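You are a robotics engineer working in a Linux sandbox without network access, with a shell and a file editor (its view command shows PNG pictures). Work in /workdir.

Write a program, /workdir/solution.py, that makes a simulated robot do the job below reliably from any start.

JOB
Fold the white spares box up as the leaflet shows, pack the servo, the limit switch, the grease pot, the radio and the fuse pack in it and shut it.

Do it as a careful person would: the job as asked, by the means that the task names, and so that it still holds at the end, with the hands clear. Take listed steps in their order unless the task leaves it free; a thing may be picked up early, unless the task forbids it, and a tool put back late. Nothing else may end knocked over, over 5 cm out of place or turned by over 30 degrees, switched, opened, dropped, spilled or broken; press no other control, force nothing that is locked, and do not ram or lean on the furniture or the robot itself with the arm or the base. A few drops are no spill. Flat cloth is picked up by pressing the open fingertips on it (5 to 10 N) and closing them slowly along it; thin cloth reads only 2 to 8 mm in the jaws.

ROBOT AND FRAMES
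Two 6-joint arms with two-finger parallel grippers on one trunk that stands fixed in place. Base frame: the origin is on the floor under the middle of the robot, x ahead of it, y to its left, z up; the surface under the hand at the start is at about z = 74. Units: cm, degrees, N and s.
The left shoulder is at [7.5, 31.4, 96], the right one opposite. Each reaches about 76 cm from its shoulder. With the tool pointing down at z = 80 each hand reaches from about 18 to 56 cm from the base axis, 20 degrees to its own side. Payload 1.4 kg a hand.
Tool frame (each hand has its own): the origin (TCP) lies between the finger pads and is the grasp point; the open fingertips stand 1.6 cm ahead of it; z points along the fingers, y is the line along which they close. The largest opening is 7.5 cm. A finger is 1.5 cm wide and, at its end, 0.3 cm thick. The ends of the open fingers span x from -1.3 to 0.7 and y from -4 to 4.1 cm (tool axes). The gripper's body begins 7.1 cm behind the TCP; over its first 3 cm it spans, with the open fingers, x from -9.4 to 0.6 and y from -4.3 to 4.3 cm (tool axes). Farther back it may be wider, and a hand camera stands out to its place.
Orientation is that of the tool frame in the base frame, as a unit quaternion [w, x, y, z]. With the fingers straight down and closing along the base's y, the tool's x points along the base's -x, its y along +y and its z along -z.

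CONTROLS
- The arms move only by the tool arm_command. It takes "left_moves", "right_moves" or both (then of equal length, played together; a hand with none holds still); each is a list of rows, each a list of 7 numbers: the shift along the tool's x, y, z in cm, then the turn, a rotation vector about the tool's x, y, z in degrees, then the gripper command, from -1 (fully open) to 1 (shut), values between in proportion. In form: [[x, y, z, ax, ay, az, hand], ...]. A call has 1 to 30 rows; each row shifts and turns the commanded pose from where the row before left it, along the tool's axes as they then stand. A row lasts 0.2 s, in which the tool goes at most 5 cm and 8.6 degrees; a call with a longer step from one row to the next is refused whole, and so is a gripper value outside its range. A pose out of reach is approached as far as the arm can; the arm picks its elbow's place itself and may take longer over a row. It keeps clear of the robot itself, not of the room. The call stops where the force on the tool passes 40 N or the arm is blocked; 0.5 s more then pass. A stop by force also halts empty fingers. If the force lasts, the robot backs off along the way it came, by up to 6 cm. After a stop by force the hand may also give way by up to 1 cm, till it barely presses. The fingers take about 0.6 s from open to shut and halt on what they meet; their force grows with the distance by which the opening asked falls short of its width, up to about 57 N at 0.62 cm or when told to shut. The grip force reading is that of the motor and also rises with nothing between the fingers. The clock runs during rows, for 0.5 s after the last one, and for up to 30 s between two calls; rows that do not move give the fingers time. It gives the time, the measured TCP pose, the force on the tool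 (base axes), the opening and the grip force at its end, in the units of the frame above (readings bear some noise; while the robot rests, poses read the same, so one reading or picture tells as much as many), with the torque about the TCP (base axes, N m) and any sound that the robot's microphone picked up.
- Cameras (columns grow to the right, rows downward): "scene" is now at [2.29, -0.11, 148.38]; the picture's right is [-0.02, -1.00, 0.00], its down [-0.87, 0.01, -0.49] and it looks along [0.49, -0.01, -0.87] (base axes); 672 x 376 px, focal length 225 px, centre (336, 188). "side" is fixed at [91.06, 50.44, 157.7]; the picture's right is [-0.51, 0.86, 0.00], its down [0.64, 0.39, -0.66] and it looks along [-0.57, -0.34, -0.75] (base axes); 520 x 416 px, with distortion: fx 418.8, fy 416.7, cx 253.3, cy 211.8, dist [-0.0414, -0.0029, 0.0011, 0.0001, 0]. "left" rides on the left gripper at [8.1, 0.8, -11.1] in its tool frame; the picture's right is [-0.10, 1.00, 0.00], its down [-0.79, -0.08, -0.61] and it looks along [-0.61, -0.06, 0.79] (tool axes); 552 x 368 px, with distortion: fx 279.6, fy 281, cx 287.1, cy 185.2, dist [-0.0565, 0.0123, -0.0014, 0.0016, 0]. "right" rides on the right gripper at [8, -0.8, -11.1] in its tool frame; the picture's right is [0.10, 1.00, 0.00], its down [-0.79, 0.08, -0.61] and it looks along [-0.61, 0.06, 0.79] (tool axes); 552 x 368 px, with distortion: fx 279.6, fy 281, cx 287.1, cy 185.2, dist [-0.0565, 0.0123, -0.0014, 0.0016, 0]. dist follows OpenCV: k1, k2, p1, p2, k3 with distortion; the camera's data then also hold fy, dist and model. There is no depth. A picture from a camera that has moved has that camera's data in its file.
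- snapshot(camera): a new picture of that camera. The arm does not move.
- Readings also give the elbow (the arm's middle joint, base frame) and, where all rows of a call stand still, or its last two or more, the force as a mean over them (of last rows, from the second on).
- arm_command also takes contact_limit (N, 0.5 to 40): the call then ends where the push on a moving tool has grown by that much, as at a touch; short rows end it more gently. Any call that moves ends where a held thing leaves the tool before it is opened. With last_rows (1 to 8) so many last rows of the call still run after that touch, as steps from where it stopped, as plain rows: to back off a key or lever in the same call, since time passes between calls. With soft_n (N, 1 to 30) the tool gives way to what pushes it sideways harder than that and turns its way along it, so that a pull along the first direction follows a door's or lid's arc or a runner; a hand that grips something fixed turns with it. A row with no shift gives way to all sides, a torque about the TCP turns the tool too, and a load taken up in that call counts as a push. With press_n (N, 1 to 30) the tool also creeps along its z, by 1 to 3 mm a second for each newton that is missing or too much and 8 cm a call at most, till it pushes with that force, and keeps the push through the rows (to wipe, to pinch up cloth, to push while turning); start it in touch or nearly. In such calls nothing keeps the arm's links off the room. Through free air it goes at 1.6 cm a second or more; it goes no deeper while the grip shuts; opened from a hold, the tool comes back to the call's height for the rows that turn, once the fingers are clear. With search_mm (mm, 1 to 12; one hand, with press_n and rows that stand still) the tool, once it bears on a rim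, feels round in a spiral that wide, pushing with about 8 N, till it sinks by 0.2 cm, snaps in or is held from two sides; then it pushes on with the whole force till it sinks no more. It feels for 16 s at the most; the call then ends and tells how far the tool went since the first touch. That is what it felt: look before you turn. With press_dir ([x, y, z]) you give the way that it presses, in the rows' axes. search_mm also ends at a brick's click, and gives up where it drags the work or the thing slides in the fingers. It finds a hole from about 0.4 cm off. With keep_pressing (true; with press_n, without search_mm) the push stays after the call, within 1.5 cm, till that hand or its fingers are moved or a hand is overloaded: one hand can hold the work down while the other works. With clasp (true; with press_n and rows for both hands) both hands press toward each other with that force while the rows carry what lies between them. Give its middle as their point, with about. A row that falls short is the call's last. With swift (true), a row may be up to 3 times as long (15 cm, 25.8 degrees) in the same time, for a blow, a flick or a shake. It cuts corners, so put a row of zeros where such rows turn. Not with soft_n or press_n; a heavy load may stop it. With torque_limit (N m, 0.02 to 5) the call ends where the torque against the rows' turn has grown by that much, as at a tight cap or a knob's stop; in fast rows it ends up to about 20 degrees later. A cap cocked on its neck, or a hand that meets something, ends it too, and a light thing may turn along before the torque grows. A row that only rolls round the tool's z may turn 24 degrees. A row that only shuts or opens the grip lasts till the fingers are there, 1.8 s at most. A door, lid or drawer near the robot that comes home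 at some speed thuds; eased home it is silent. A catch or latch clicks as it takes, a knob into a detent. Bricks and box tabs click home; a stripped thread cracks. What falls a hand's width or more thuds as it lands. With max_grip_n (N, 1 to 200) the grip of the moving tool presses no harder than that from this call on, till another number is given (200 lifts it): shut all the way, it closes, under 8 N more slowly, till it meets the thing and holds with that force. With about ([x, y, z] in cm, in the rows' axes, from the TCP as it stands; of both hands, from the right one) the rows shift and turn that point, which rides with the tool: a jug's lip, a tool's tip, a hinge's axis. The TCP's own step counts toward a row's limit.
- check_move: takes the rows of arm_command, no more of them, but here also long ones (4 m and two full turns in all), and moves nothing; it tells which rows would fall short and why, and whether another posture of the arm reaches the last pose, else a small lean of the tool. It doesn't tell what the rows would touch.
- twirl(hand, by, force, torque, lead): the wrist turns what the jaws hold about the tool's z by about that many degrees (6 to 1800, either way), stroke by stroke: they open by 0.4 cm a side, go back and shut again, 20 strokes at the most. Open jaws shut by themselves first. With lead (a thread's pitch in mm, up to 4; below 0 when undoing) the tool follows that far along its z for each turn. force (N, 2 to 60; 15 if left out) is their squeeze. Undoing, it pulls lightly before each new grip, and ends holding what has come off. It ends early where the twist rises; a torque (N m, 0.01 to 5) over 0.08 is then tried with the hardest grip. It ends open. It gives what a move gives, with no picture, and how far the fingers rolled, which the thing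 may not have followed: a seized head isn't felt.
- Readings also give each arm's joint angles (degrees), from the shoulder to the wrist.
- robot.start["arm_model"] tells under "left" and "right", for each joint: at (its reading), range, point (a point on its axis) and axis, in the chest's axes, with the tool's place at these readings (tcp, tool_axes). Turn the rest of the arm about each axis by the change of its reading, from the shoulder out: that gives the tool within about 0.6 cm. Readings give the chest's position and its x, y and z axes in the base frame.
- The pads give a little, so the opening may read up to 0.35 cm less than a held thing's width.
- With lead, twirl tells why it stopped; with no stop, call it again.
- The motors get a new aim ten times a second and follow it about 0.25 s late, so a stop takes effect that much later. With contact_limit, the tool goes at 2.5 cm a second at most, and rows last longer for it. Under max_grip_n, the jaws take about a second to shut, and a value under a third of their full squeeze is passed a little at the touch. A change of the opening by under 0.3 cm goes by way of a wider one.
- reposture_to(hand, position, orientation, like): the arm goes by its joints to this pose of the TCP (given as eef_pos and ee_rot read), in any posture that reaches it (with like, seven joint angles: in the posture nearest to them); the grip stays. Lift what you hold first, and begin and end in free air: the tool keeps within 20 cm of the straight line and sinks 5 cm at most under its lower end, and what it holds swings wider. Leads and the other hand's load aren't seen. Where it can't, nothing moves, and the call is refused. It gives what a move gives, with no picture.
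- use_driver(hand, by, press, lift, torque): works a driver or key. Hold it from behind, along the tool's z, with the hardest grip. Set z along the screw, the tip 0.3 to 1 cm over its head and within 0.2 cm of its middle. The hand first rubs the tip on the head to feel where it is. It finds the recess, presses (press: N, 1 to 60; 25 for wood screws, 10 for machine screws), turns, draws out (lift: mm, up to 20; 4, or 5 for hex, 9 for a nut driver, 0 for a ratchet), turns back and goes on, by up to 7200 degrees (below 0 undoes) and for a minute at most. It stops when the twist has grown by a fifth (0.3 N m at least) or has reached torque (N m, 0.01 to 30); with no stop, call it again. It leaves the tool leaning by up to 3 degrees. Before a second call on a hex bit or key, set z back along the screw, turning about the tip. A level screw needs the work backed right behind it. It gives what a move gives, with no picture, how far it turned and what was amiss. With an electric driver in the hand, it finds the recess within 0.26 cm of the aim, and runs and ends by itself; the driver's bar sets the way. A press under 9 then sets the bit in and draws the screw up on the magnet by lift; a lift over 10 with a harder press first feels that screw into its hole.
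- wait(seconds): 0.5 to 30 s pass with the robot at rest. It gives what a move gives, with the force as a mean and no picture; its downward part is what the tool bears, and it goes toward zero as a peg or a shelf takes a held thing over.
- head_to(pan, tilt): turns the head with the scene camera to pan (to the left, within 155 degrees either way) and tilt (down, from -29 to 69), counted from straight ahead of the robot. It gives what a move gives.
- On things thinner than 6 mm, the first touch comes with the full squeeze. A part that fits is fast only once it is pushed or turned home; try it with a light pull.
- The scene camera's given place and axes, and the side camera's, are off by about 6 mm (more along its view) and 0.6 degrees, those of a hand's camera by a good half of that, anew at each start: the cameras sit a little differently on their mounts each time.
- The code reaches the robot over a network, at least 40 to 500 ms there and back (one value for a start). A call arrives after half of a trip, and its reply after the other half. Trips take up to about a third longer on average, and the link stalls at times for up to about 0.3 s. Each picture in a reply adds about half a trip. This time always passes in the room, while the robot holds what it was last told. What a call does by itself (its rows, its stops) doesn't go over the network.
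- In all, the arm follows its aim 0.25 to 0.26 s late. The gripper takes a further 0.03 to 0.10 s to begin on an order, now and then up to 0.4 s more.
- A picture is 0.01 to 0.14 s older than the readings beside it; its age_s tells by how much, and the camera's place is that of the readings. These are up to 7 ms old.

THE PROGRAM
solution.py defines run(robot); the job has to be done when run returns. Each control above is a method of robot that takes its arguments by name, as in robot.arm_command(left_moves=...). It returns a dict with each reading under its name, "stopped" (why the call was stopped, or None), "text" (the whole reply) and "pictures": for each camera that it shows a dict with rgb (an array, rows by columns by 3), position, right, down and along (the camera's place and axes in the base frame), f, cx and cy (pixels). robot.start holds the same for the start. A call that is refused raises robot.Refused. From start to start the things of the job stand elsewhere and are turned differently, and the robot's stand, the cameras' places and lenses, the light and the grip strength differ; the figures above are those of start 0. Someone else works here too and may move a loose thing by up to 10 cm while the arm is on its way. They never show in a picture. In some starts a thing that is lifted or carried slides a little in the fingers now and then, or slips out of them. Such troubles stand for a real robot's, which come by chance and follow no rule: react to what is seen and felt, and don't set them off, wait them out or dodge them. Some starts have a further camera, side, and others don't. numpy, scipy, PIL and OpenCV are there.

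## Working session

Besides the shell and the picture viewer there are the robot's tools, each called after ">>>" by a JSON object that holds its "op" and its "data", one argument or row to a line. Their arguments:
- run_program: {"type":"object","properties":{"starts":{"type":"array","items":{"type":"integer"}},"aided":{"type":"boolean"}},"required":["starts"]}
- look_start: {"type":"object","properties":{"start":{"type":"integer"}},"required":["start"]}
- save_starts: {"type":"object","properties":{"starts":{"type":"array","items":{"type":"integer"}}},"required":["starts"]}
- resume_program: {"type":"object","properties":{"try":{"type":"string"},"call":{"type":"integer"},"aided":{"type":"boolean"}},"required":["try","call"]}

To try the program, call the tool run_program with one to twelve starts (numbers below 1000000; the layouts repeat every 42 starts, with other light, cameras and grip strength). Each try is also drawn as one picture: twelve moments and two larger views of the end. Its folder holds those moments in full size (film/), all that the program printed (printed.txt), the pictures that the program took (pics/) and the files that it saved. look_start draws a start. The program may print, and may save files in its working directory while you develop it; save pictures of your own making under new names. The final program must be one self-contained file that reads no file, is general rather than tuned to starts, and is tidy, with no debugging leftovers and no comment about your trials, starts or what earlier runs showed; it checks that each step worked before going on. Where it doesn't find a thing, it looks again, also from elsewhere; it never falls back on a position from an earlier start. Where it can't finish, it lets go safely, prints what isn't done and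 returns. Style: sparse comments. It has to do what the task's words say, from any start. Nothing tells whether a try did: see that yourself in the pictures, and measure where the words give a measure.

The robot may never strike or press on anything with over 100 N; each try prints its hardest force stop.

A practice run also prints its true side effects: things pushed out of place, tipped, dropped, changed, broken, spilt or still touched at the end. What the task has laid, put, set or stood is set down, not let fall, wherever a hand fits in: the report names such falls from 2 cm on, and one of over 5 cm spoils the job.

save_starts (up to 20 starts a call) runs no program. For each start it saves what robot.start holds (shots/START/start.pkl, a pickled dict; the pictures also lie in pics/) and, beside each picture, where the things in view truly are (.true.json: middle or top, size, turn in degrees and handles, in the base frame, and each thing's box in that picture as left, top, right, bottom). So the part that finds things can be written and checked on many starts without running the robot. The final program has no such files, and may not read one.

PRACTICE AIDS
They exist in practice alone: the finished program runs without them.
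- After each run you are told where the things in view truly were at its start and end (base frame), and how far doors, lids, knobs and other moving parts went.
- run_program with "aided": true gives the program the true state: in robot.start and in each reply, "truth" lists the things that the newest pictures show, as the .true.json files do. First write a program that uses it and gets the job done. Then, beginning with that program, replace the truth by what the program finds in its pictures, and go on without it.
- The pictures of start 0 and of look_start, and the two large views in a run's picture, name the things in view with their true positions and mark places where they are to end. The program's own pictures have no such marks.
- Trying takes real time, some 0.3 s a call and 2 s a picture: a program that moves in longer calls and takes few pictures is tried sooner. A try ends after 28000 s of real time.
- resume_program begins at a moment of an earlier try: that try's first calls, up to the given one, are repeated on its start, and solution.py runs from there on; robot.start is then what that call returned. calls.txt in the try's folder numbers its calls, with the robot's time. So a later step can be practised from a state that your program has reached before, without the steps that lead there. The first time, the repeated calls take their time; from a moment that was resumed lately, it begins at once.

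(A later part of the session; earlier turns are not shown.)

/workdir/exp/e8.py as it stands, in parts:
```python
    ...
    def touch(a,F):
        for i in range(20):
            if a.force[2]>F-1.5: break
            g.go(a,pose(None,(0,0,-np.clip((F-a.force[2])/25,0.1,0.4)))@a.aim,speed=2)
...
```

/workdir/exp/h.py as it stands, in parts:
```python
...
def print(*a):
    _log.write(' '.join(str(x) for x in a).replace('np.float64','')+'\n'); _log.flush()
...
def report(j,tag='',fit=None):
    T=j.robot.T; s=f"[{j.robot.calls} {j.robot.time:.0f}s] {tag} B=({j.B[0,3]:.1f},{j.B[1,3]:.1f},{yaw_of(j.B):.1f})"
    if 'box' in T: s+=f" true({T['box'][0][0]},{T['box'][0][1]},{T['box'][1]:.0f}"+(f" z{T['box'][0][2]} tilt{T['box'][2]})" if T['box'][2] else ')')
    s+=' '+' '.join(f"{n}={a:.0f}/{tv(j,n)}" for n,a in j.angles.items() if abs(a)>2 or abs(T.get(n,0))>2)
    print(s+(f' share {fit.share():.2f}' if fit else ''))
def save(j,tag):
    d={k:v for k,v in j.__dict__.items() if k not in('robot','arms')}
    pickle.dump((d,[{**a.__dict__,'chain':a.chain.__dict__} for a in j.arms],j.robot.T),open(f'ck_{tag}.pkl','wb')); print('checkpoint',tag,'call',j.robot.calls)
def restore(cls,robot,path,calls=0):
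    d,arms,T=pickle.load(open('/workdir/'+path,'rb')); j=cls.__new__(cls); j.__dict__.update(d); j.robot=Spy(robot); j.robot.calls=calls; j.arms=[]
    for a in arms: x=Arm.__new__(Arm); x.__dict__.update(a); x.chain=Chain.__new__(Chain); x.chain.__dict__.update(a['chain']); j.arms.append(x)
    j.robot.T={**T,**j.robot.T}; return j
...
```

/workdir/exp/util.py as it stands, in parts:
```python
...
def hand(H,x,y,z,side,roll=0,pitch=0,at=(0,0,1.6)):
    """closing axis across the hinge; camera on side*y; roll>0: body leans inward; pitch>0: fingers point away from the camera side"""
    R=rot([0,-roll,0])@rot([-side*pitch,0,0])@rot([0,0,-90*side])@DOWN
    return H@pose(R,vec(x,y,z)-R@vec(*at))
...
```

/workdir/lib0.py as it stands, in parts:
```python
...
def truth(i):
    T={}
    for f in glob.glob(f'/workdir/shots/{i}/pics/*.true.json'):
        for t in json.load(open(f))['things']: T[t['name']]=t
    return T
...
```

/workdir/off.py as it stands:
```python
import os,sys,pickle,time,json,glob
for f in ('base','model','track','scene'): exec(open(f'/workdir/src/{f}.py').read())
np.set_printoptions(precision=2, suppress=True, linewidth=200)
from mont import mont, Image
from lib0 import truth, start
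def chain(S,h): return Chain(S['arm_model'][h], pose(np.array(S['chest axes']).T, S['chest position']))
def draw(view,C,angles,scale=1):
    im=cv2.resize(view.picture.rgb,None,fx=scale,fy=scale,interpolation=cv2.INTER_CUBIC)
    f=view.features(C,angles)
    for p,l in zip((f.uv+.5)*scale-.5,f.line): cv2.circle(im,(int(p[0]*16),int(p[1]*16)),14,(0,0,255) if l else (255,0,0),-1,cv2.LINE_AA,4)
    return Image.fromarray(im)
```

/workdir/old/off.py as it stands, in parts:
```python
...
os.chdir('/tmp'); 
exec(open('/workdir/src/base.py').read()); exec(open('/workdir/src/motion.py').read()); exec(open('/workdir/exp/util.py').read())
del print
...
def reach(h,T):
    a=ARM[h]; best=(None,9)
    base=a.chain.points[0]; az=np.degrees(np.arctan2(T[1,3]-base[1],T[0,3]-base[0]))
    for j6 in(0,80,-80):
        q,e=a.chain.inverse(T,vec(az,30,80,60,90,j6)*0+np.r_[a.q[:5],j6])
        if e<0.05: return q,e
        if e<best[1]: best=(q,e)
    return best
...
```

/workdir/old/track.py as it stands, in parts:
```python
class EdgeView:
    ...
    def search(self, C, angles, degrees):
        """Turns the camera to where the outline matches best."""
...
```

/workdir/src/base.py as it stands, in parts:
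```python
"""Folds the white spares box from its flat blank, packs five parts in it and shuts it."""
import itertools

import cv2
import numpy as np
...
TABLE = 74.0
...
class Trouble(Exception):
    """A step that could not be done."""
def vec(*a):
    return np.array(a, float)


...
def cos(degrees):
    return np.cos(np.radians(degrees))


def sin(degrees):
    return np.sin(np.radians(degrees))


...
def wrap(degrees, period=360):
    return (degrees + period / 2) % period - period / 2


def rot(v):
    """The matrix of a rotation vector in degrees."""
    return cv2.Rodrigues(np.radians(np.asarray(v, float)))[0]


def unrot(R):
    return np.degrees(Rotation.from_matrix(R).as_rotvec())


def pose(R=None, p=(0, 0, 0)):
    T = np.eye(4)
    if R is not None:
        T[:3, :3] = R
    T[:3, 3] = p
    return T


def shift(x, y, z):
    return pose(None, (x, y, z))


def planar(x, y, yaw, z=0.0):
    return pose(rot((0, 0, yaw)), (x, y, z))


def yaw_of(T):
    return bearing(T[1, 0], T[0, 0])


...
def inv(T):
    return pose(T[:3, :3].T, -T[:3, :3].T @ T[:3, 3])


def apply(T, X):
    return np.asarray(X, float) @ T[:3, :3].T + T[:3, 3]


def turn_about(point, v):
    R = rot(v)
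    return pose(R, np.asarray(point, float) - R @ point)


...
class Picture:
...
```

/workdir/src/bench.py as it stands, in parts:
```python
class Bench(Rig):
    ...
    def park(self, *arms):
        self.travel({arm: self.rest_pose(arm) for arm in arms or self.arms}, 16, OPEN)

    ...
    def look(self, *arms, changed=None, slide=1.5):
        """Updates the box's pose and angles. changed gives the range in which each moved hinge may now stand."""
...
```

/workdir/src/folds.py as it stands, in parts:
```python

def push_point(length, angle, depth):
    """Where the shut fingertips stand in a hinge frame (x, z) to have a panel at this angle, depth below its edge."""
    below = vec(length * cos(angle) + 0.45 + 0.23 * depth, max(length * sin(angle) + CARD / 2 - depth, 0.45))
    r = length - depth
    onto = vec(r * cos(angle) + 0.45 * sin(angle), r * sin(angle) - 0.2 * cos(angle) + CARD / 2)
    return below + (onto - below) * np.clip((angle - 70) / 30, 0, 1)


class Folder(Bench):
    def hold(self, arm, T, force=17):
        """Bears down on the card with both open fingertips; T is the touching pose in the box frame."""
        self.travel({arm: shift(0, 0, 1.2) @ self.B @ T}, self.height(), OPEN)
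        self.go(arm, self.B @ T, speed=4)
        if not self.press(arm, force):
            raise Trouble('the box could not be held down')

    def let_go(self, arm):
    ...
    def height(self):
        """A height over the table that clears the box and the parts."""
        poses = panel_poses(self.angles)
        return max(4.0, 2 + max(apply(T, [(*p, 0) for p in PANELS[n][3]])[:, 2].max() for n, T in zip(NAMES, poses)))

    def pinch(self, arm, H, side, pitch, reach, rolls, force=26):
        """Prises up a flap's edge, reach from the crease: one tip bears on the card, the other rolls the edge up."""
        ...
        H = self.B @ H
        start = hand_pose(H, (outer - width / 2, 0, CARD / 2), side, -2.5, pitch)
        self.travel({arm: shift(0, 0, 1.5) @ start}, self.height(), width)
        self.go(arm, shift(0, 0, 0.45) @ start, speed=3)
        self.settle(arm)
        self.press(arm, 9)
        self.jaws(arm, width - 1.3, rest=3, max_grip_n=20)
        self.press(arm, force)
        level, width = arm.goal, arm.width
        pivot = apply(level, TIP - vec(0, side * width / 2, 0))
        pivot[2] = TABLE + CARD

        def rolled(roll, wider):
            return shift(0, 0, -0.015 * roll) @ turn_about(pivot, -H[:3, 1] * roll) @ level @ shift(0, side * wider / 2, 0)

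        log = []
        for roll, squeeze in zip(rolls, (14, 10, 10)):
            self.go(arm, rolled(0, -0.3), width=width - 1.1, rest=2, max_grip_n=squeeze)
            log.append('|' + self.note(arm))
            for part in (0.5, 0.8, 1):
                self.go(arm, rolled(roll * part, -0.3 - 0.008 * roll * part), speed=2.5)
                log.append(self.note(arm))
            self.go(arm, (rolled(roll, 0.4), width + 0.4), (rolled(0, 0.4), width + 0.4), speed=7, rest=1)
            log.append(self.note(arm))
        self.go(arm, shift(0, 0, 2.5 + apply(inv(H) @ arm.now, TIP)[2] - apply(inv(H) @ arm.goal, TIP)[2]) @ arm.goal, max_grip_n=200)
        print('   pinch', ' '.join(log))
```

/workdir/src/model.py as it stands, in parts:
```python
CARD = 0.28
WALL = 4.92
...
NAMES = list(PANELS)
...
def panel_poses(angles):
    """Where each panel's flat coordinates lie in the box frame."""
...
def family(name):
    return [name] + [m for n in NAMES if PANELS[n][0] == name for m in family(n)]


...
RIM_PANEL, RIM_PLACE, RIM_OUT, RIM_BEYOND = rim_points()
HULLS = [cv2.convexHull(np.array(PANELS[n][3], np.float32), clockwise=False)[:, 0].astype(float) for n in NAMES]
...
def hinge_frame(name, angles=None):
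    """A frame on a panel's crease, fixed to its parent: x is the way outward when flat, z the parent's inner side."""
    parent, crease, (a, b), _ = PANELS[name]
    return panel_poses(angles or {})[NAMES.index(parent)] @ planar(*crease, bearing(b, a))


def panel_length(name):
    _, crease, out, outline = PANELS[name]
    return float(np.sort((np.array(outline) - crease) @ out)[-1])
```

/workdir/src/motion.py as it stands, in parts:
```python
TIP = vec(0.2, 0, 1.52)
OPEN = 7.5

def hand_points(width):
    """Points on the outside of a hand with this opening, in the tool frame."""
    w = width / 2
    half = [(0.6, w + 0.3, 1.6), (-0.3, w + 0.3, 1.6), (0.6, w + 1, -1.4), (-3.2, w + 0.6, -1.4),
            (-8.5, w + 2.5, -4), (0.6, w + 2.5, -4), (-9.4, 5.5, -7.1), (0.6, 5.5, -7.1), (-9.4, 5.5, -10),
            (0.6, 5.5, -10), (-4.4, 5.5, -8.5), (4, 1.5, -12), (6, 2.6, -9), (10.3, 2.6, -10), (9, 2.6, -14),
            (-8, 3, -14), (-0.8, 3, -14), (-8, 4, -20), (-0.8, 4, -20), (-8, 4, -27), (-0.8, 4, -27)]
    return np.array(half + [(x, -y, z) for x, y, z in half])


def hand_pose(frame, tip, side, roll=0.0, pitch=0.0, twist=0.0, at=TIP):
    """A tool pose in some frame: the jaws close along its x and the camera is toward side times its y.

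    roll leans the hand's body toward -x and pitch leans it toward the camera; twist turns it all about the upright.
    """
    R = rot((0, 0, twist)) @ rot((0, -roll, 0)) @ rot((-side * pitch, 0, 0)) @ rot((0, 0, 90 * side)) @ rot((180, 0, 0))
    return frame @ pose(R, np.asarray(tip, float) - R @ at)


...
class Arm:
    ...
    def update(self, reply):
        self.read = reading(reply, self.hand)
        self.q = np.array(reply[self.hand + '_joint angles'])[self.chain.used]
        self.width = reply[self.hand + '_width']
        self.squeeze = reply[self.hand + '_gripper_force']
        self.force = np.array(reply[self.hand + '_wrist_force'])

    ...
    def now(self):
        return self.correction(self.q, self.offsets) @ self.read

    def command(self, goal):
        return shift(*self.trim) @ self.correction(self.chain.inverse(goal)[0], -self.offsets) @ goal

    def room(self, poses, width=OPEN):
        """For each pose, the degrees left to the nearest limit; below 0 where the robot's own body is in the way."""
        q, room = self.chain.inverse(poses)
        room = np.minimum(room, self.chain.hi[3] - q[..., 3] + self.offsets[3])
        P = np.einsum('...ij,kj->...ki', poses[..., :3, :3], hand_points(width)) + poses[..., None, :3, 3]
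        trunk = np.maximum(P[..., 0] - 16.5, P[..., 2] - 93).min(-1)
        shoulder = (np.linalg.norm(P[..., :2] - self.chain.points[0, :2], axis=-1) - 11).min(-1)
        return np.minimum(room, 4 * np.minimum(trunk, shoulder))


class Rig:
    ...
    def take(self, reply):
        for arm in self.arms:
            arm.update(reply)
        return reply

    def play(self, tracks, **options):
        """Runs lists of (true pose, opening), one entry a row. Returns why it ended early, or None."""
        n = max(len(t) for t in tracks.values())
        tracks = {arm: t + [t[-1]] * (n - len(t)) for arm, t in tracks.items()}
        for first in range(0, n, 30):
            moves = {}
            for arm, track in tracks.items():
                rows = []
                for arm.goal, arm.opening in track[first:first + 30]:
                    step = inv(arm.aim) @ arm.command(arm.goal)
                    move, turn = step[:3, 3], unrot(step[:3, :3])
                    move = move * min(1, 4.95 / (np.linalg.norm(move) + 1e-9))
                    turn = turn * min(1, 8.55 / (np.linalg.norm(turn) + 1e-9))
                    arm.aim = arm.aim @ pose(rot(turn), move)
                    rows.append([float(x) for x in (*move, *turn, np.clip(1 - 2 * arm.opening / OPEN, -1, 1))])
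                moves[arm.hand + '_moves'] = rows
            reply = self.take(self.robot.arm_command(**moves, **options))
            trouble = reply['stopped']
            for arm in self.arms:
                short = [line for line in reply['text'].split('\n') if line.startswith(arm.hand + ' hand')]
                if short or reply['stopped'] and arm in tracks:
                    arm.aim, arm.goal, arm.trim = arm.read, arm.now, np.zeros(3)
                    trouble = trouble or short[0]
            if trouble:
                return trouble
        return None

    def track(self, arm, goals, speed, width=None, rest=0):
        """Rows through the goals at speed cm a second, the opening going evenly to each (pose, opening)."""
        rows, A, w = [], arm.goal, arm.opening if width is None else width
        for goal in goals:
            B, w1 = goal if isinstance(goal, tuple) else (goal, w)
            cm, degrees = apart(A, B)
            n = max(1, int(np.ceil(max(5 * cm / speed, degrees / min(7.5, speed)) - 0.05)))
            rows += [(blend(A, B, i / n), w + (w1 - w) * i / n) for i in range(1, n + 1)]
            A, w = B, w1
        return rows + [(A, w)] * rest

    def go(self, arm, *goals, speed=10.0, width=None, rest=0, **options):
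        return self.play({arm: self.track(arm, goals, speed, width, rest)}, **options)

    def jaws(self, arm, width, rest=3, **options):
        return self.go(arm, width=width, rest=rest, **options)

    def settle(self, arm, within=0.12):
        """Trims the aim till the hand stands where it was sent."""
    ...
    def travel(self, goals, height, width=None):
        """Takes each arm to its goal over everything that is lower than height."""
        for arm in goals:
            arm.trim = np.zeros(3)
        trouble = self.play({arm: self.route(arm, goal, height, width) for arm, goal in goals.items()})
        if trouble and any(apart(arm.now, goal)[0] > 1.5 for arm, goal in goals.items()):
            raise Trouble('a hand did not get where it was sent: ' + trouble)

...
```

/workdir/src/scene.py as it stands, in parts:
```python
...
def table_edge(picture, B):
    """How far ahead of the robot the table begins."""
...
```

```bash
cd /workdir; ./show
```

```text
/workdir/runs/023_start13
   pinch |0/12/5.72/26 13/10/5.67/25 2/0/4.71/20 2/0/4.72/23 2/0/6.19/26 |2/14/5.71/30 24/8/5.62/24 11/0/4.74/17 11/0/4.63/14 11/0/6.08/28
[59 104s] pinch B=(40.8,1.5,19.0) true(41.7,1.3,18) side-=10/11 share 0.84
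checkpoint pinched call 59
(2.47,0.33)h0.6 12:(2.41,0.89)17/10/2.70/1 32:(2.70,2.45)37/23/1.16/0 51:(2.03,3.66)55/31/0.62/-4 71:(0.84,4.45)83/53/0.21/-2 90:(-0.31,4.76)85/53/0.21/2
[71 120s] 90 B=(43.2,1.2,19.6) true(44.1,1.0,19) side-=43/45 share 0.81
checkpoint gripped call 71
   !! 76 stopped in row 4 (left hand): the held thing left the tool; the commanded pose is now the measured one []
(1.92,0.35)h3.1 45:(1.74,0.55)52/1/2.93/1 56:(1.38,0.97)64/2/1.91/-1 68:(1.03,1.55)72/2/1.19/-1 79:(0.47,1.93)81/3/0.53/-4 90:(-0.25,2.12)85/53/0.19/1
[85 138s] 110 0 ['104/54/0.19/3', '88'] B=(44.0,1.3,18.9) true(44.9,1.2,18) side-=53/54 share 0.76
(1.49,0.46)h3.6 55:(1.32,0.57)60/0/2.37/1 63:(0.96,0.83)68/1/1.74/-0 72:(0.67,1.08)76/2/1.05/-3 81:(0.24,1.25)83/2/0.51/-4 90:(-0.39,1.47)87/53/0.21/0
[100 162s] 110 5 ['104/53/0.21/2', '105', '90'] B=(44.4,1.4,18.2) true(45.2,1.2,18) side-=60/61 share 0.74
(1.37,0.42)h3.9 62:(1.05,0.50)65/2/2.02/2 69:(0.82,0.69)72/1/1.44/-2 76:(0.37,0.84)77/1/1.03/-0 83:(0.04,0.99)86/2/0.36/-0 90:(-0.39,1.11)87/53/0.24/3
[114 183s] 130 0 ['126/54/0.24/3', '91'] B=(44.3,1.2,17.5) true(45.2,1.1,17) side-=68/68 share 0.79
(1.13,0.51)h4.2 70:(0.97,0.59)73/1/1.46/2 75:(0.56,0.76)78/0/1.01/1 80:(0.34,0.83)84/0/0.72/1 85:(0.02,0.91)88/4/0.27/1 90:(-0.04,0.99)88/53/0.22/2
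[127 202s] 150 0 ['144/53/0.29/10', '93'] B=(43.3,0.6,16.2) true(44.2,0.4,16) side-=77/77 front ear-=0/-8 back ear-=0/-8 share 0.72
77
```

```bash
cd /workdir && python3 - <<'E'
s=open('src/motion.py').read()
old=s[s.index("    def play(self"):s.index("    def track(self")]
new='''    def play(self, tracks, carrying=False, **options):
        """Runs lists of (true pose, opening), one entry a row. Returns why it ended early, or None."""
        n = max(len(t) for t in tracks.values())
        tracks = {arm: t + [t[-1]] * (n - len(t)) for arm, t in tracks.items()}
        first = 0
        while first < n:
            moves = {arm.hand + '_moves': arm.rows(track[first:first + 30]) for arm, track in tracks.items()}
            reply = self.take(self.robot.arm_command(**moves, **options))
            trouble = reply['stopped']
            for arm in self.arms:
                short = [line for line in reply['text'].split('\\n') if line.startswith(arm.hand + ' hand')]
                if short or reply['stopped'] and arm in tracks:
                    arm.aim, arm.goal, arm.trim = arm.read, arm.now, np.zeros(3)
                    trouble = trouble or short[0]
            lost = re.search(r'row (\\d+).*held thing left', trouble or '')
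            if trouble and (carrying or not lost):
                return trouble
            first += int(lost.group(1)) if lost else 30
        return None

'''
s=s.replace(old,new)
s=s.replace('''    def room(self, poses''','''    def rows(self, track):
        rows = []
        for self.goal, self.opening in track:
            step = inv(self.aim) @ self.command(self.goal)
            move, turn = step[:3, 3], unrot(step[:3, :3])
            move = move * min(1, 4.95 / (np.linalg.norm(move) + 1e-9))
            turn = turn * min(1, 8.55 / (np.linalg.norm(turn) + 1e-9))
            self.aim = self.aim @ pose(rot(turn), move)
            rows.append([float(x) for x in (*move, *turn, np.clip(1 - 2 * self.opening / OPEN, -1, 1))])
        return rows

    def room(self, poses''')
open('src/motion.py','w').write(s)
s=open('src/base.py').read()
s=s.replace("import itertools\n","import itertools\nimport re\n")
open('src/base.py','w').write(s)
s=open('src/folds.py').read()
a=s.index("        level, width = arm.goal, arm.width")
s=s[:a]+'''        level, width = arm.goal, arm.width
        pivot = apply(level, TIP - vec(0, side * width / 2, 0))
        pivot[2] = TABLE + CARD

        def rolled(roll, wider, sunk=0.0):
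            return shift(0, 0, -sunk) @ turn_about(pivot, -H[:3, 1] * roll) @ level @ shift(0, side * wider / 2, 0)

        def note():
            return self.note(arm) + '/%.2f' % apply(inv(H) @ arm.now, TIP - vec(0, side * arm.width / 2, 0))[0]

        log = []
        for most, squeeze in zip(rolls, (14, 11, 10)):
            self.go(arm, rolled(0, -0.1), width=width - 1.2, rest=2, max_grip_n=squeeze)
            log.append('|' + note())
            sunk = 0.0
            for roll in np.linspace(0, most, int(np.ceil(most / 6)) + 1)[1:]:
                sunk += 0.1 + np.clip((force - arm.force[2]) / 25, -0.25, 0.3)
                stopped = self.go(arm, rolled(roll, arm.width - width, sunk), speed=2.5)
                log.append(note() + '/%.1f' % sunk)
                if stopped or arm.squeeze < 1.5:
                    break
            self.go(arm, (rolled(roll, 0.4, sunk), width + 0.4), (rolled(0, 0.4), width + 0.4), speed=7, rest=1)
            log.append(note())
        self.go(arm, shift(0, 0, 2.5 + arm.now[2, 3] - arm.goal[2, 3]) @ arm.goal, max_grip_n=200)
        print('   pinch', ' '.join(log))

    def stand_up(self, arm, H, side, pitch, length, angle):
        """Takes a half raised flap between the jaws, which set it upright as they shut."""
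        H = self.B @ H
        depth = min(length * sin(angle) - 0.25, 2.6)
        outer = length * cos(angle) + 0.7
        low = length * sin(angle) + CARD / 2 - depth
        inner = min(low / np.tan(np.radians(angle)) - 1.0, -0.5) if angle > 30 else -0.5
        start = hand_pose(H, ((outer + inner) / 2, 0, low), side, 0, pitch)
        self.travel({arm: shift(0, 0, depth + 1) @ start}, self.height(), outer - inner)
        self.go(arm, start, speed=4)
        self.settle(arm)
        goals = []
        for a in np.linspace(min(angle + 2, 90), 90, 5):
            gap = depth / np.tan(np.radians(a))
            tip = (length * cos(a) - gap / 2, 0, length * sin(a) + CARD / 2 - depth)
            goals += [(hand_pose(H, tip, side, 0, pitch), max(gap - 0.1, 0))] * 2
        self.go(arm, *goals, speed=2.5, rest=3, max_grip_n=200)
        return arm.squeeze > 10 and arm.width > 0.1

    def bend(self, arm, H, start, most, end, dwell):
        """Turns the held flap about its crease, the y axis of H, lets the fold set and comes back to the end angle."""
        H, held = self.B @ H, arm.goal

        def arc(a, b):
            return [turn_about(H[:3, 3] + H[:3, 2] * CARD / 2, H[:3, 1] * (start - t)) @ held
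                    for t in np.linspace(a, b, int(abs(b - a) / 7) + 2)[1:]]

        self.go(arm, *arc(start, most), speed=7)
        note = self.note(arm)
        if dwell:
            self.take(self.robot.wait(seconds=dwell))
        self.go(arm, *arc(most, end), speed=7)
        self.jaws(arm, 2.5, rest=2)
        self.go(arm, shift(0, 0, 4.5) @ arm.goal)
        return note
'''
s=s.replace(s[s.index("def push_point"):s.index("class Folder")],"")
open('src/folds.py','w').write(s)
E
cat > exp/e14.py <<'E'
def ear(j,arm,n,pitch,most,dwell,side=1):
    j.watch=(n,)
    H=hinge_frame(n,j.angles); a=j.angles[n]
    up=H[:3,1]*np.sign(H[2,1]); out=H[:3,0]*cos(a)+H[:3,2]*sin(a)
    F=pose(np.array([np.cross(out,up),out,up]).T,H[:3,3]+H[:3,2]*CARD/2)
    T=j.B@hand_pose(F,(0,3.0,0.4),side,0,pitch)
    j.travel({arm:shift(0,0,3)@T},j.height(),3); j.go(arm,T,speed=5); j.settle(arm); j.jaws(arm,0,rest=4,max_grip_n=200)
    s=j.bend(arm,H,a,most,75,dwell)
    report(j,f'{n} {s}',j.look(arm,changed={n:(0,110)},slide=2.5))
def run(robot):
    j=restore(Folder,robot,'runs/023_start13/ck_gripped.pkl',71); L,R=j.arms
    n='side-'; j.watch=(n,); Hn=hinge_frame(n)@shift(0,-5,0)
    for most,dwell in((122,10),(122,20)):
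        j.stand_up(L,Hn,-1,25,WALL,j.angles[n]); s=j.bend(L,Hn,90,most,85,dwell)
        report(j,f'{most} {dwell} {s}',j.look(L,changed={n:(40,110)}))
    n='side+'; j.watch=(n,); Hn=hinge_frame(n)@shift(0,6,0)
    j.pinch(L,Hn,1,22,WALL,(23,35))
    report(j,'pinch',j.look(L,changed={n:(0,40)})); save(j,'far')
    for k in range(2):
        print(j.stand_up(L,Hn,1,28,WALL,j.angles[n]),j.note(L))
        s=j.bend(L,Hn,90,(100,125)[k],85,(0,30)[k])
        report(j,s,j.look(L,changed={n:(10,110)},slide=2.5))
    save(j,'walls')
    ear(j,L,'back ear-',0,120,5)
    ear(j,L,'back ear+',25,120,0)
    j.park(L)
    ear(j,R,'front ear-',0,120,0)
    ear(j,R,'front ear+',30,120,10)
    save(j,'ears')
E
./b2 exp/e14.py
```

```text
(no output)
```

>>> {"op": "resume_program", "data": {
  "try": "runs/023_start13",
  "call": 34,
  "aided": true
}}

```text
start 13: the program crashed; ended at 132 s after 27 calls; force stops 0; side effects: none; picture: runs/024_start13/film.png
truly, at the start (base frame, cm): white spares box middle [41.7, 1.5, 74.1], turned 18.0 degrees; servo middle [62.0, -21.9, 75.0], turned 0.0 degrees; white spares box inside top [41.7, 1.7, 74.3], turned 18.0 degrees; limit switch middle [46.9, -24.4, 74.9], turned -113.0 degrees; grease pot middle [27.3, -25.6, 75.2], turned -82.0 degrees; radio middle [28.4, 48.6, 75.0], turned -118.0 degrees; fuse pack middle [50.3, 37.4, 75.1], turned 163.0 degrees; white spares box left front ear middle [34.8, -13.0, 74.1], turned to -0.0 degrees (shut 90.0, open 0.0); white spares box wall top middle [46.1, -12.2, 74.1], turned to -0.0 degrees (shut 90.0, open 0.0); white spares box inner wall middle [47.0, -14.8, 74.1], turned to 0.0 degrees (shut 90.0, open 0.0); white spares box front wall middle [45.3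, -9.5, 74.1], turned to -0.0 degrees (shut 90.0, open 0.0); white spares box left side middle [31.2, -1.8, 74.1], turned to 0.0 degrees (shut 90.0, open 0.0); line sensor middle [34.0, -36.5, 75.8], turned -90.0 degrees; long spacer middle [45.0, -36.4, 76.3], turned -90.0 degrees; white spares box lid flap middle [31.6, 33.3, 74.1], turned to 0.0 degrees (shut 90.0, open 0.0); white spares box right front ear middle [55.9, -6.3, 74.1], turned to -0.0 degrees (shut 90.0, open 0.0)
truly, at the end (base frame, cm): white spares box middle [41.7, 1.5, 74.1], turned 18.0 degrees; servo middle [62.0, -21.9, 75.0], turned 0.0 degrees; white spares box inside top [41.7, 1.7, 74.3], turned 18.0 degrees; limit switch middle [46.9, -24.4, 74.9], turned -113.0 degrees; grease pot middle [27.3, -25.6, 75.2], turned -82.0 degrees; radio middle [28.4, 48.6, 75.0], turned -118.0 degrees; fuse pack middle [50.3, 37.4, 75.1], turned 163.0 degrees; white spares box back wall middle [38.2, 12.6, 74.1], turned to -0.0 degrees (shut 90.0, open 0.0); white spares box left back ear middle [27.6, 9.2, 74.1], turned to 0.0 degrees (shut 90.0, open 0.0); white spares box left side middle [31.2, -1.8, 74.1], turned to 0.0 degrees (shut 90.0, open 0.0); white spares box right back ear middle [48.8, 16.0, 74.1], turned to 0.0 degrees (shut 90.0, open 0.0); white spares box lid middle [34.8, 23.2, 74.1], turned to 0.0 degrees (shut 90.0, open 0.0); white spares box left lid wing middle [25.1, 20.4, 74.1], turned to 0.0 degrees (shut 90.0, open 0.0); white spares box right side middle [52.3, 4.9, 74.1], turned to 0.0 degrees (shut 90.0, open 0.0); white spares box right lid wing middle [44.3, 26.6, 74.1], turned to 0.0 degrees (shut 90.0, open 0.0); white spares box front wall middle [45.3, -9.5,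 74.1], turned to -0.0 degrees (shut 90.0, open 0.0)
truly, parts that move: white spares box left front ear turns from 90 (shut) to 0 (open) degrees: -0 at the start, -0 to -0 on the way, -0 at the end; white spares box wall top turns from 90 (shut) to 0 (open) degrees: -0 at the start, -0 to -0 on the way, -0 at the end; white spares box inner wall turns from 90 (shut) to 0 (open) degrees: 0 at the start, 0 to 0 on the way, 0 at the end; white spares box front wall turns from 90 (shut) to 0 (open) degrees: -0 at the start, -0 to -0 on the way, -0 at the end; white spares box left side turns from 90 (shut) to 0 (open) degrees: 0 at the start, 0 to 0 on the way, 0 at the end; white spares box lid flap turns from 90 (shut) to 0 (open) degrees: 0 at the start, 0 to 0 on the way, 0 at the end; white spares box right front ear turns from 90 (shut) to 0 (open) degrees: -0 at the start, -0 to -0 on the way, -0 at the end; white spares box lid turns from 90 (shut) to 0 (open) degrees: 0 at the start, 0 to 0 on the way, 0 at the end
Traceback (most recent call last):
  File "solution.py", line 1032, in run
    j.pinch(L,Hn,1,22,WALL,(23,35))
    ~~~~~~~^^^^^^^^^^^^^^^^^^^^^^^^
  File "solution.py", line 905, in pinch
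    self.travel({arm: shift(0, 0, 1.5) @ start}, self.height(), width)
    ~~~~~~~~~~~^^^^^^^^^^^^^^^^^^^^^^^^^^^^^^^^^^^^^^^^^^^^^^^^^^^^^^^
  File "solution.py", line 711, in travel
    raise Trouble('a hand did not get where it was sent: ' + trouble)
<run_path>.Trouble: a hand did not get where it was sent: left hand out of reach, approached as far as the arm can: row 7 (row 7: joint 4 at its end (1 is at the shoulder); short by 0.7 cm and 1.0 degrees)
```

```bash
cd /workdir; ./show; head -3 runs/023_start13/calls.txt; wc -l runs/023_start13/calls.txt
```

```text
/workdir/runs/024_start13
[84 93s] 122 10 0/40/0.00/0 B=(40.3,1.6,18.4) true(41.7,1.5,18) side-=79/0 share 0.59
[97 129s] 122 20 0/41/0.00/-1 B=(40.4,1.5,18.4) true(41.7,1.5,18) side-=77/0 share 0.65
   !! 98 None left hand out of reach, approached as far as the arm can: row 7 (row 7: joint 4 at its end (1 is at the shoulder); short by 0.7 cm and 1.0 degrees)

Traceback (most recent call last):
  File "solution.py", line 1032, in run
    j.pinch(L,Hn,1,22,WALL,(23,35))
    ~~~~~~~^^^^^^^^^^^^^^^^^^^^^^^^
  File "solution.py", line 905, in pinch
    self.travel({arm: shift(0, 0, 1.5) @ start}, self.height(), width)
    ~~~~~~~~~~~^^^^^^^^^^^^^^^^^^^^^^^^^^^^^^^^^^^^^^^^^^^^^^^^^^^^^^^
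  File "solution.py", line 711, in travel
    raise Trouble('a hand did not get where it was sent: ' + trouble)
<run_path>.Trouble: a hand did not get where it was sent: left hand out of reach, approached as far as the arm can: row 7 (row 7: joint 4 at its end (1 is at the shoulder); short by 0.7 cm and 1.0 degrees)

1 3.4 s arm_command
2 4.7 s head_to
3 4.8 s snapshot
128 runs/023_start13/calls.txt
```

```bash
cd /workdir && python3 - <<'E'
s=open('src/motion.py').read()
a=s.index("def hand_points"); b=s.index("def hand_pose")
s=s[:a]+'''def hand_pieces(width):
    """The corners of the hand's convex pieces in the tool frame: two fingers, body, camera and wrist."""
    w = width / 2
    finger = [(0.6, w, 1.6), (-0.3, w + 0.3, 1.6), (0.6, w + 1, -1.4), (-3.2, w + 0.6, -1.4), (-8.5, w + 1.6, -5.5),
              (0.6, w + 1.6, -5.5), (0.6, w, -7), (-8.5, w, -7)]
    halves = [[(-9.4, 5.2, -7.1), (0.6, 5.2, -7.1), (-9.4, 5.2, -10), (0.6, 5.2, -10), (-8, 3, -14), (-0.8, 3, -14)],
              [(0.6, 1.5, -12), (6, 2.6, -9), (10.3, 2.6, -10), (9, 2.6, -14)],
              [(-8, 3, -14), (-0.8, 3, -14), (-8, 4, -27), (-0.8, 4, -27)]]
    mirror = vec(1, -1, 1)
    return [np.array(finger), finger * mirror] + [np.r_[half, half * mirror] for half in halves]


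def hand_points(width):
    return np.concatenate(hand_pieces(width))


@functools.lru_cache(None)
def hand_cloud(width):
    """Points all over the hand, and which of them belong to the fingers."""
    clouds = []
    for corners in hand_pieces(width):
        P = np.concatenate([np.linspace(a, b, int(np.linalg.norm(b - a)) + 2) for a, b in itertools.combinations(corners, 2)])
        P = np.r_[corners, P]
        clouds.append(np.r_[corners, P[np.unique(np.floor(P / 2), axis=0, return_index=True)[1]]])
    cloud = np.concatenate(clouds)
    return cloud, np.arange(len(cloud)) < len(clouds[0]) + len(clouds[1])


def spread(poses, points):
    """The points carried by each of an array of poses."""
    return points @ np.swapaxes(poses[..., :3, :3], -1, -2) + poses[..., None, :3, 3]


'''+s[b:]
s=s.replace("P = np.einsum('...ij,kj->...ki', poses[..., :3, :3], hand_points(width)) + poses[..., None, :3, 3]","P = spread(poses, hand_points(width))")
open('src/motion.py','w').write(s)
s=open('src/base.py').read()
s=s.replace("import itertools\n","import functools\nimport itertools\n")
open('src/base.py','w').write(s)
E
cat > src/plan.py <<'E'


class Way:
    """One way to do a step: the hand's key poses in the box frame, what it costs and how it is carried out."""

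    def __init__(self, cost, poses, width, touches=(), bears=None, **details):
        self.cost, self.poses, self.width, self.touches, self.bears = cost, np.array(poses), width, touches, bears
        self.__dict__.update(details)
        self.arm = None

    def clearance(self, angles):
        """How near the hand comes to the table and to the panels that it isn't meant to touch."""
        cloud, finger = hand_cloud(self.width)
        P = spread(self.poses, cloud)
        least = P[:, ~finger, 2].min()
        for name, T, hull in zip(NAMES, panel_poses(angles), HULLS):
            if T[2, 2] < 0.995 or apply(T, vec(*hull[0], 0))[2] > 1:
                Q = apply(inv(T), P[:, ~finger] if name in self.touches else P)
                out = np.maximum(np.r_[hull.min(0), 0] - Q, Q - np.r_[hull.max(0), CARD])
                least = min(least, np.linalg.norm(np.maximum(out, 0), axis=-1).min())
        return least


def footprint(angles):
    """Points along the outlines of all panels, in the box frame."""
    T = panel_poses(angles)[RIM_PANEL[::3]]
    return np.einsum('nij,nj->ni', T[:, :3, :3], RIM_PLACE[::3]) + T[:, :3, 3]


class Planner(Bench):
    """Chooses among the ways to do a step, and shifts the box where none is in reach."""

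    def __init__(self, robot):
        super().__init__(robot)
        self.loose = {}
        self.bounds = None

    def claim_space(self):
        """The box may be moved within the span of the blank and the parts, but no farther from the robot."""
        P = apply(self.B, footprint({}))
        ys = np.r_[P[:, 1], [p[1] for p in self.loose.values()]]
        self.bounds = (vec(15, ys.min() - 1), vec(P[:, 0].max() + 1.5, ys.max() + 1))

    def part_gap(self, P):
        """How far each set of points stays from the loose parts."""
        gap = np.full(P.shape[:-2], 9.0)
        for place in self.loose.values():
            across = np.linalg.norm(P[..., :2] - place[:2], axis=-1) - 3.5
            gap = np.minimum(gap, np.maximum(across, P[..., 2] - TABLE - 2.6).min(-1))
        return gap

    def costs(self, ways, boxes, margin):
        """The cost of each way with each arm at each pose of the box; infinite where it can't be done."""
        table = np.full((len(boxes), len(ways), 2), np.inf)
        for j, way in enumerate(ways):
            poses = boxes[:, None] @ way.poses
            fine = self.part_gap(spread(poses, hand_points(way.width))).min(1) > 0.6
            if way.bears is not None:
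                fine &= spread(boxes, way.bears[None])[:, 0, 0] > self.edge + margin / 2
            for k, arm in enumerate(self.arms):
                room = arm.room(poses, way.width).min(1)
                table[:, j, k] = np.where(fine & (room > margin), way.cost + 0.3 * np.maximum(12 - room, 0), np.inf)
        return table

    def places(self):
        """Poses to which the box can be slid, nearest first, with the cost of going there."""
        steps = np.array(list(itertools.product(np.arange(-14, 9, 2), np.arange(-18, 19, 3), np.arange(-42, 43, 6))))
        cost = np.linalg.norm(steps * vec(1, 0.8, 0.35), axis=1)
        x, y, yaw = self.B[0, 3], self.B[1, 3], yaw_of(self.B)
        rim = footprint(self.angles)
        weight = rim.mean(0)[None]
        start = self.part_gap(apply(self.B, rim))
        for i in np.argsort(cost)[1:]:
            path = np.array([planar(*(vec(x, y, yaw) + s * steps[i]), TABLE) for s in (0.25, 0.5, 0.75, 1)])
            P = spread(path, rim)
            if (P[-1, :, :2] > self.bounds[0]).all() and (P[-1, :, :2] < self.bounds[1]).all() \
                    and min(path[-1, 0, 3], spread(path[-1], weight)[0, 0]) > self.edge + 6:
                yield path[-1], cost[i] + 8 * max(0, min(start, 1) - self.part_gap(P).min())

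    def better_place(self, steps):
        best, least = None, np.inf
        places = self.places()
        while True:
            batch = list(itertools.islice(places, 60))
            if not batch or min(cost for _, cost in batch) > least:
                return best
            boxes = np.array([B for B, _ in batch])
            total = sum(self.costs(ways, boxes, 6).min((1, 2)) for ways in steps) + [cost for _, cost in batch]
            if total.min() < least:
                best, least = boxes[total.argmin()], total.min()

    def choose(self, ways, later=()):
        """The best of the ways. If the box has to move for it, it is put where the later steps can be done too."""
        steps = [[w for w in step if w.clearance(self.angles) > 0.7] for step in (ways, *later)]
        for _ in range(4):
            if not steps[0]:
                break
            table = self.costs(steps[0], self.B[None], 3)[0]
            if np.isfinite(table.min()):
                j, k = np.unravel_index(table.argmin(), table.shape)
                steps[0][j].arm = self.arms[k]
                return steps[0][j]
            goal = self.better_place([step for step in steps if step])
            goal = self.better_place(steps[:1]) if goal is None else goal
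            if goal is None:
                break
            self.slide_box(goal)
        raise Trouble('no way was found to reach the box')
E
cat > /tmp/stat.py <<'E'
import sys; sys.path.insert(0,'/workdir')
exec(open('/workdir/off.py').read())
for f in ('motion','calib','bench','plan'): exec(open(f'/workdir/src/{f}.py').read())
print(len(hand_cloud(7.5)[0]))
SPOTS={'side-':(-6,0,6),'side+':(-6,0,6),'wing-':(-4,-1.2,2),'wing+':(-2,1.2,4),'flap':(-4,0,4)}
def pinch_ways(name):
    L=panel_length(name); ways=[]
    for y,side,pitch in itertools.product(SPOTS[name],(1,-1),(-15,0,10,20,30)):
        H=hinge_frame(name)@shift(0,y,0); w=L+1; at=TIP-vec(0,side*w/2,0)
        ways.append(Way(abs(pitch)/5,[hand_pose(H,(-0.8,0,z),side,r,pitch,at=at) for z,r in((3,-2.5),(.3,-2.5),(.3,15),(.3,31))],7.0,(name,),apply(H,(-1,0,0)),d=(y,side,pitch)))
    return ways
def bend_ways(name,most):
    L=panel_length(name); ways=[]
    for y,side,pitch in itertools.product(SPOTS[name],(1,-1),(-15,0,12,24,33)):
        H=hinge_frame(name)@shift(0,y,0)
        P=[hand_pose(H,t,side,0,pitch) for t in((2.5,0,.4),(2.5,0,3.5),(0,0,6.5))]+[hand_pose(H,(-r*sin(a),0,r*cos(a)),side,a,pitch) for r in(2.3,4.4) for a in((most-90)/2,most-90)]
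        ways.append(Way(abs(pitch)/12,P,4.0,family(name),apply(H,(0,0,0)),d=(y,side,pitch)))
    return ways
class R: pass
import collections
cnt=collections.Counter()
for i in range(42):
    S=start(i); r=R(); r.start=S; j=Planner(r); T=truth(i)
    if i==0: print(type(T), list(T)[:3] if isinstance(T,dict) else T[:2])
    break
E
python3 /tmp/stat.py; cat lib0.py
```

```text
405
<class 'dict'> ['white spares box', 'servo', 'white spares box inside']
import numpy as np, cv2, json, pickle
from scipy.spatial.transform import Rotation as Rot
def qmat(q): return Rot.from_quat([q[1],q[2],q[3],q[0]]).as_matrix()
def rv(v): return Rot.from_rotvec(np.radians(v)).as_matrix()
def torv(R): return np.degrees(Rot.from_matrix(R).as_rotvec())
DOWN=np.diag([-1.,1,-1])
def Rz(a): return rv([0,0,a])
def Ry(a): return rv([0,a,0])
def Rx(a): return rv([a,0,0])
def K(p): return np.array([[p['f'],0,p['cx']],[0,p.get('fy',p['f']),p['cy']],[0,0,1.]])
def camR(p): return np.array([p['right'],p['down'],p['along']],float)
def ray(p,uv):
    n=cv2.undistortPoints(np.array(uv,float).reshape(-1,1,2),K(p),np.array(p.get('dist',np.zeros(5)),float)).reshape(-1,2)
    return np.c_[n,np.ones(len(n))]@camR(p)
def onplane(p,uv,z):
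    d=ray(p,uv); o=np.array(p['position'],float)
    return o+d*((z-o[2])/d[:,2])[:,None]
def proj(p,X):
    c=(np.array(X,float).reshape(-1,3)-p['position'])@camR(p).T
    return cv2.projectPoints(c,np.zeros(3),np.zeros(3),K(p),np.array(p.get('dist',np.zeros(5)),float))[0].reshape(-1,2)
import glob
def truth(i):
    T={}
    for f in glob.glob(f'/workdir/shots/{i}/pics/*.true.json'):
        for t in json.load(open(f))['things']: T[t['name']]=t
    return T
def start(i): return pickle.load(open(f'/workdir/shots/{i}/start.pkl','rb'))
```

```bash
cd /workdir && python3 - <<'E'
s=open('/tmp/stat.py').read()
a=s.index("for i in range(42):")
s=s[:a]+'''ITEMS=['servo','limit switch','grease pot','radio','fuse pack']
def slide(self,goal):
    D=(goal[0,3]-self.B[0,3],goal[1,3]-self.B[1,3],wrap(yaw_of(goal)-yaw_of(self.B))); self.log.append('MOVE(%.0f,%.0f,%.0f)'%D); self.B=goal
Planner.slide_box=slide
for i in range(0,42):
    S=start(i); r=R(); r.start=S; j=Planner(r); T=truth(i); b=T['white spares box']
    j.B=planar(*b['centre'][:2],b['yaw'],74); j.loose={n:np.array(T[n]['centre']) for n in ITEMS if n in T}
    j.edge=min(table_edge(Picture(S['pictures']['scene']),j.B),j.B[0,3]-14); j.claim_space(); j.log=[]; t=time.time()
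    for n in ('side-','side+','wing-','wing+','flap'):
        if n=='wing-': j.loose={}; j.angles.update({'front':90,'top':90,'inner':90,**{k:90 for k in NAMES if 'ear' in k}})
        try:
            bw=bend_ways(n,122)
            w=j.choose(pinch_ways(n),[bw]); j.angles[n]=12; w2=j.choose(bw); j.angles[n]=88
            j.log.append(f'{w.arm.hand[0]}{w.d[2]}{w2.arm.hand[0]}{w2.d[2]}')
        except Trouble: j.log.append('FAIL')
    print(i,b['centre'][:2],int(b['yaw']),j.edge,' '.join(j.log),'%.0fs'%(time.time()-t))
'''
open('/tmp/stat.py','w').write(s)
E
python3 /tmp/stat.py
```

```text
405
0 [38.1, 9.9] 18 22.5 l0l0 l0l0 MOVE(2,0,-6) l0l0 l0l0 l0l0 1s
1 [41.6, 3.8] -12 22.0 l0r12 r20r24 l0l-15 l0l0 l0l0 0s
2 [50.6, 4.2] 2 32.0 l20l33 MOVE(-10,-6,-24) r0r0 MOVE(-2,0,12) l0l0 l0l0 l0l0 2s
3 [43.2, -3.5] -15 27.5 r0r12 r10r12 MOVE(-2,0,12) l0l0 l0l0 l0l0 1s
4 [45.6, 11.8] -12 31.5 l0r33 MOVE(-4,3,-12) l0l0 l0l24 l-15l-15 l10l12 1s
5 [39.0, -6.8] -17 22.5 r0r0 r0r0 MOVE(-2,0,6) l0l0 l0l0 l0l0 1s
6 [48.0, -5.0] 1 32.0 r0r-15 MOVE(-6,-3,0) r0r0 MOVE(2,0,0) l0l0 l0l0 l0l0 1s
7 [46.0, 3.2] 23 28.0 l0l12 l10l12 l0l0 l0l0 l0l0 0s
8 [38.2, -1.4] 8 23.0 l0l0 r0r0 l0l0 l0l0 l0l0 0s
9 [49.1, 7.4] 33 35.1 l0l12 l10l12 MOVE(6,0,-6) l0l12 l0l0 l0l0 1s
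10 [43.2, 4.8] 14 28.5 l0l12 l10l12 l0l0 l0l0 l0l0 0s
11 [50.7, 5.8] 16 36.7 l10l24 l-15l33 MOVE(4,0,0) l0l-15 l0l0 l0l0 1s
12 [49.3, -11.6] -6 27.0 r0r-15 MOVE(-4,0,0) r0r0 MOVE(0,0,6) l0l-15 l0l-15 l0l0 1s
13 [41.7, 1.5] 18 22.5 l0l0 l10l12 l0l0 l0l0 l10l0 0s
14 [44.1, 0.1] 29 28.0 l0l0 l10l12 MOVE(4,0,-6) l0l0 l0l0 l0l0 1s
15 [53.1, 5.9] 12 32.0 l20l33 MOVE(-6,0,18) l10l12 MOVE(4,0,-6) l0l0 l0l0 l0l0 1s
16 [46.1, -13.5] -5 28.5 r0r-15 r0r0 MOVE(0,0,6) l0l-15 l0l-15 l0l0 1s
17 [36.1, 8.0] 25 22.1 l0l0 l0l0 MOVE(4,0,-12) l0l0 l0l0 l0l0 1s
18 [49.5, 0.2] 2 26.5 l20l33 MOVE(-8,3,-6) l0l0 l0l0 l0l0 l0l0 1s
19 [47.0, 9.5] -1 33.0 l0l-15 MOVE(0,0,6) l-15l-15 l0l0 l0l0 l0l0 1s
20 [41.8, -7.2] 32 27.799999999999997 r0l12 l10l12 MOVE(4,0,-12) l0l0 l0l0 l0l0 1s
21 [40.6, 2.6] 9 22.0 l0l12 l10l12 l0l0 l0l0 l0l0 0s
22 [37.8, 5.2] -4 9.0 l0l0 l0l0 l0l0 l0l0 l0l0 0s
23 [46.5, 1.9] 17 27.5 l0l12 l20l24 l0l0 l0l0 l0l0 0s
24 [46.1, 6.3] -25 26.5 r10r24 r20r24 MOVE(-4,3,6) l-15l-15 l-15l-15 l0l0 1s
25 [36.0, 10.3] -14 21.0 l0l0 l0l0 l0l0 l0l0 l0l0 0s
26 [43.1, -4.0] -7 23.0 r0r12 r20r12 l0l-15 l-15l0 l0l0 0s
27 [46.0, 4.6] -11 32.0 l0r24 r30r33 MOVE(-2,0,12) l0l0 l0l0 l0l0 1s
28 [40.4, -4.4] -10 26.4 r0r0 r0r0 l0l0 l0l0 l0l0 0s
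29 [40.8, 9.0] 15 22.0 l0l0 l0l0 l0l0 l0l0 l10l0 0s
30 [33.3, 9.5] 13 19.0 l0l0 l0l0 MOVE(2,0,-12) l0l0 l0l0 l0l0 1s
31 [46.7, 15.4] 36 32.7 l0l0 l0l0 MOVE(6,0,-12) l0l0 l0l0 l0l0 1s
32 [43.2, 2.1] -26 28.5 r0r12 r10r12 MOVE(-4,3,6) l-15l-15 l0l0 l0l0 1s
33 [50.3, 18.9] -179 31.5 MOVE(-4,0,6) l0l0 l0l-15 MOVE(-4,-3,-6) r0r0 r0r24 r0r0 1s
34 [49.1, -8.2] 11 35.1 r-15l33 MOVE(-6,0,-12) r0r0 MOVE(4,0,0) l0l-15 MOVE(0,0,6) l0l0 l0l0 1s
35 [45.3, 12.4] -17 31.299999999999997 l0r24 MOVE(-4,0,6) l0l0 l0l-15 l0l0 l0l0 1s
36 [42.5, -4.6] 11 23.5 r0l12 l20l24 l0l0 l0l0 l0l0 1s
37 [44.1, 0.3] -19 27.5 r0r12 r20r12 MOVE(-4,0,12) l0l0 l0l0 l0l0 1s
38 [38.5, -2.0] -4 23.0 l0r0 r0r0 l0l0 l0l0 l0l0 1s
39 [45.5, 4.5] -20 31.5 r10r12 r20r24 MOVE(-4,3,6) l-15l-15 l0l0 l0l0 1s
40 [46.3, 2.7] -15 28.0 r10r24 r30r33 MOVE(-4,0,12) l-15l0 l0l0 l0l0 1s
41 [36.2, 3.7] 10 22.200000000000003 l0l0 l0l0 MOVE(2,0,-6) l0l0 l0l0 l0l0 1s
```

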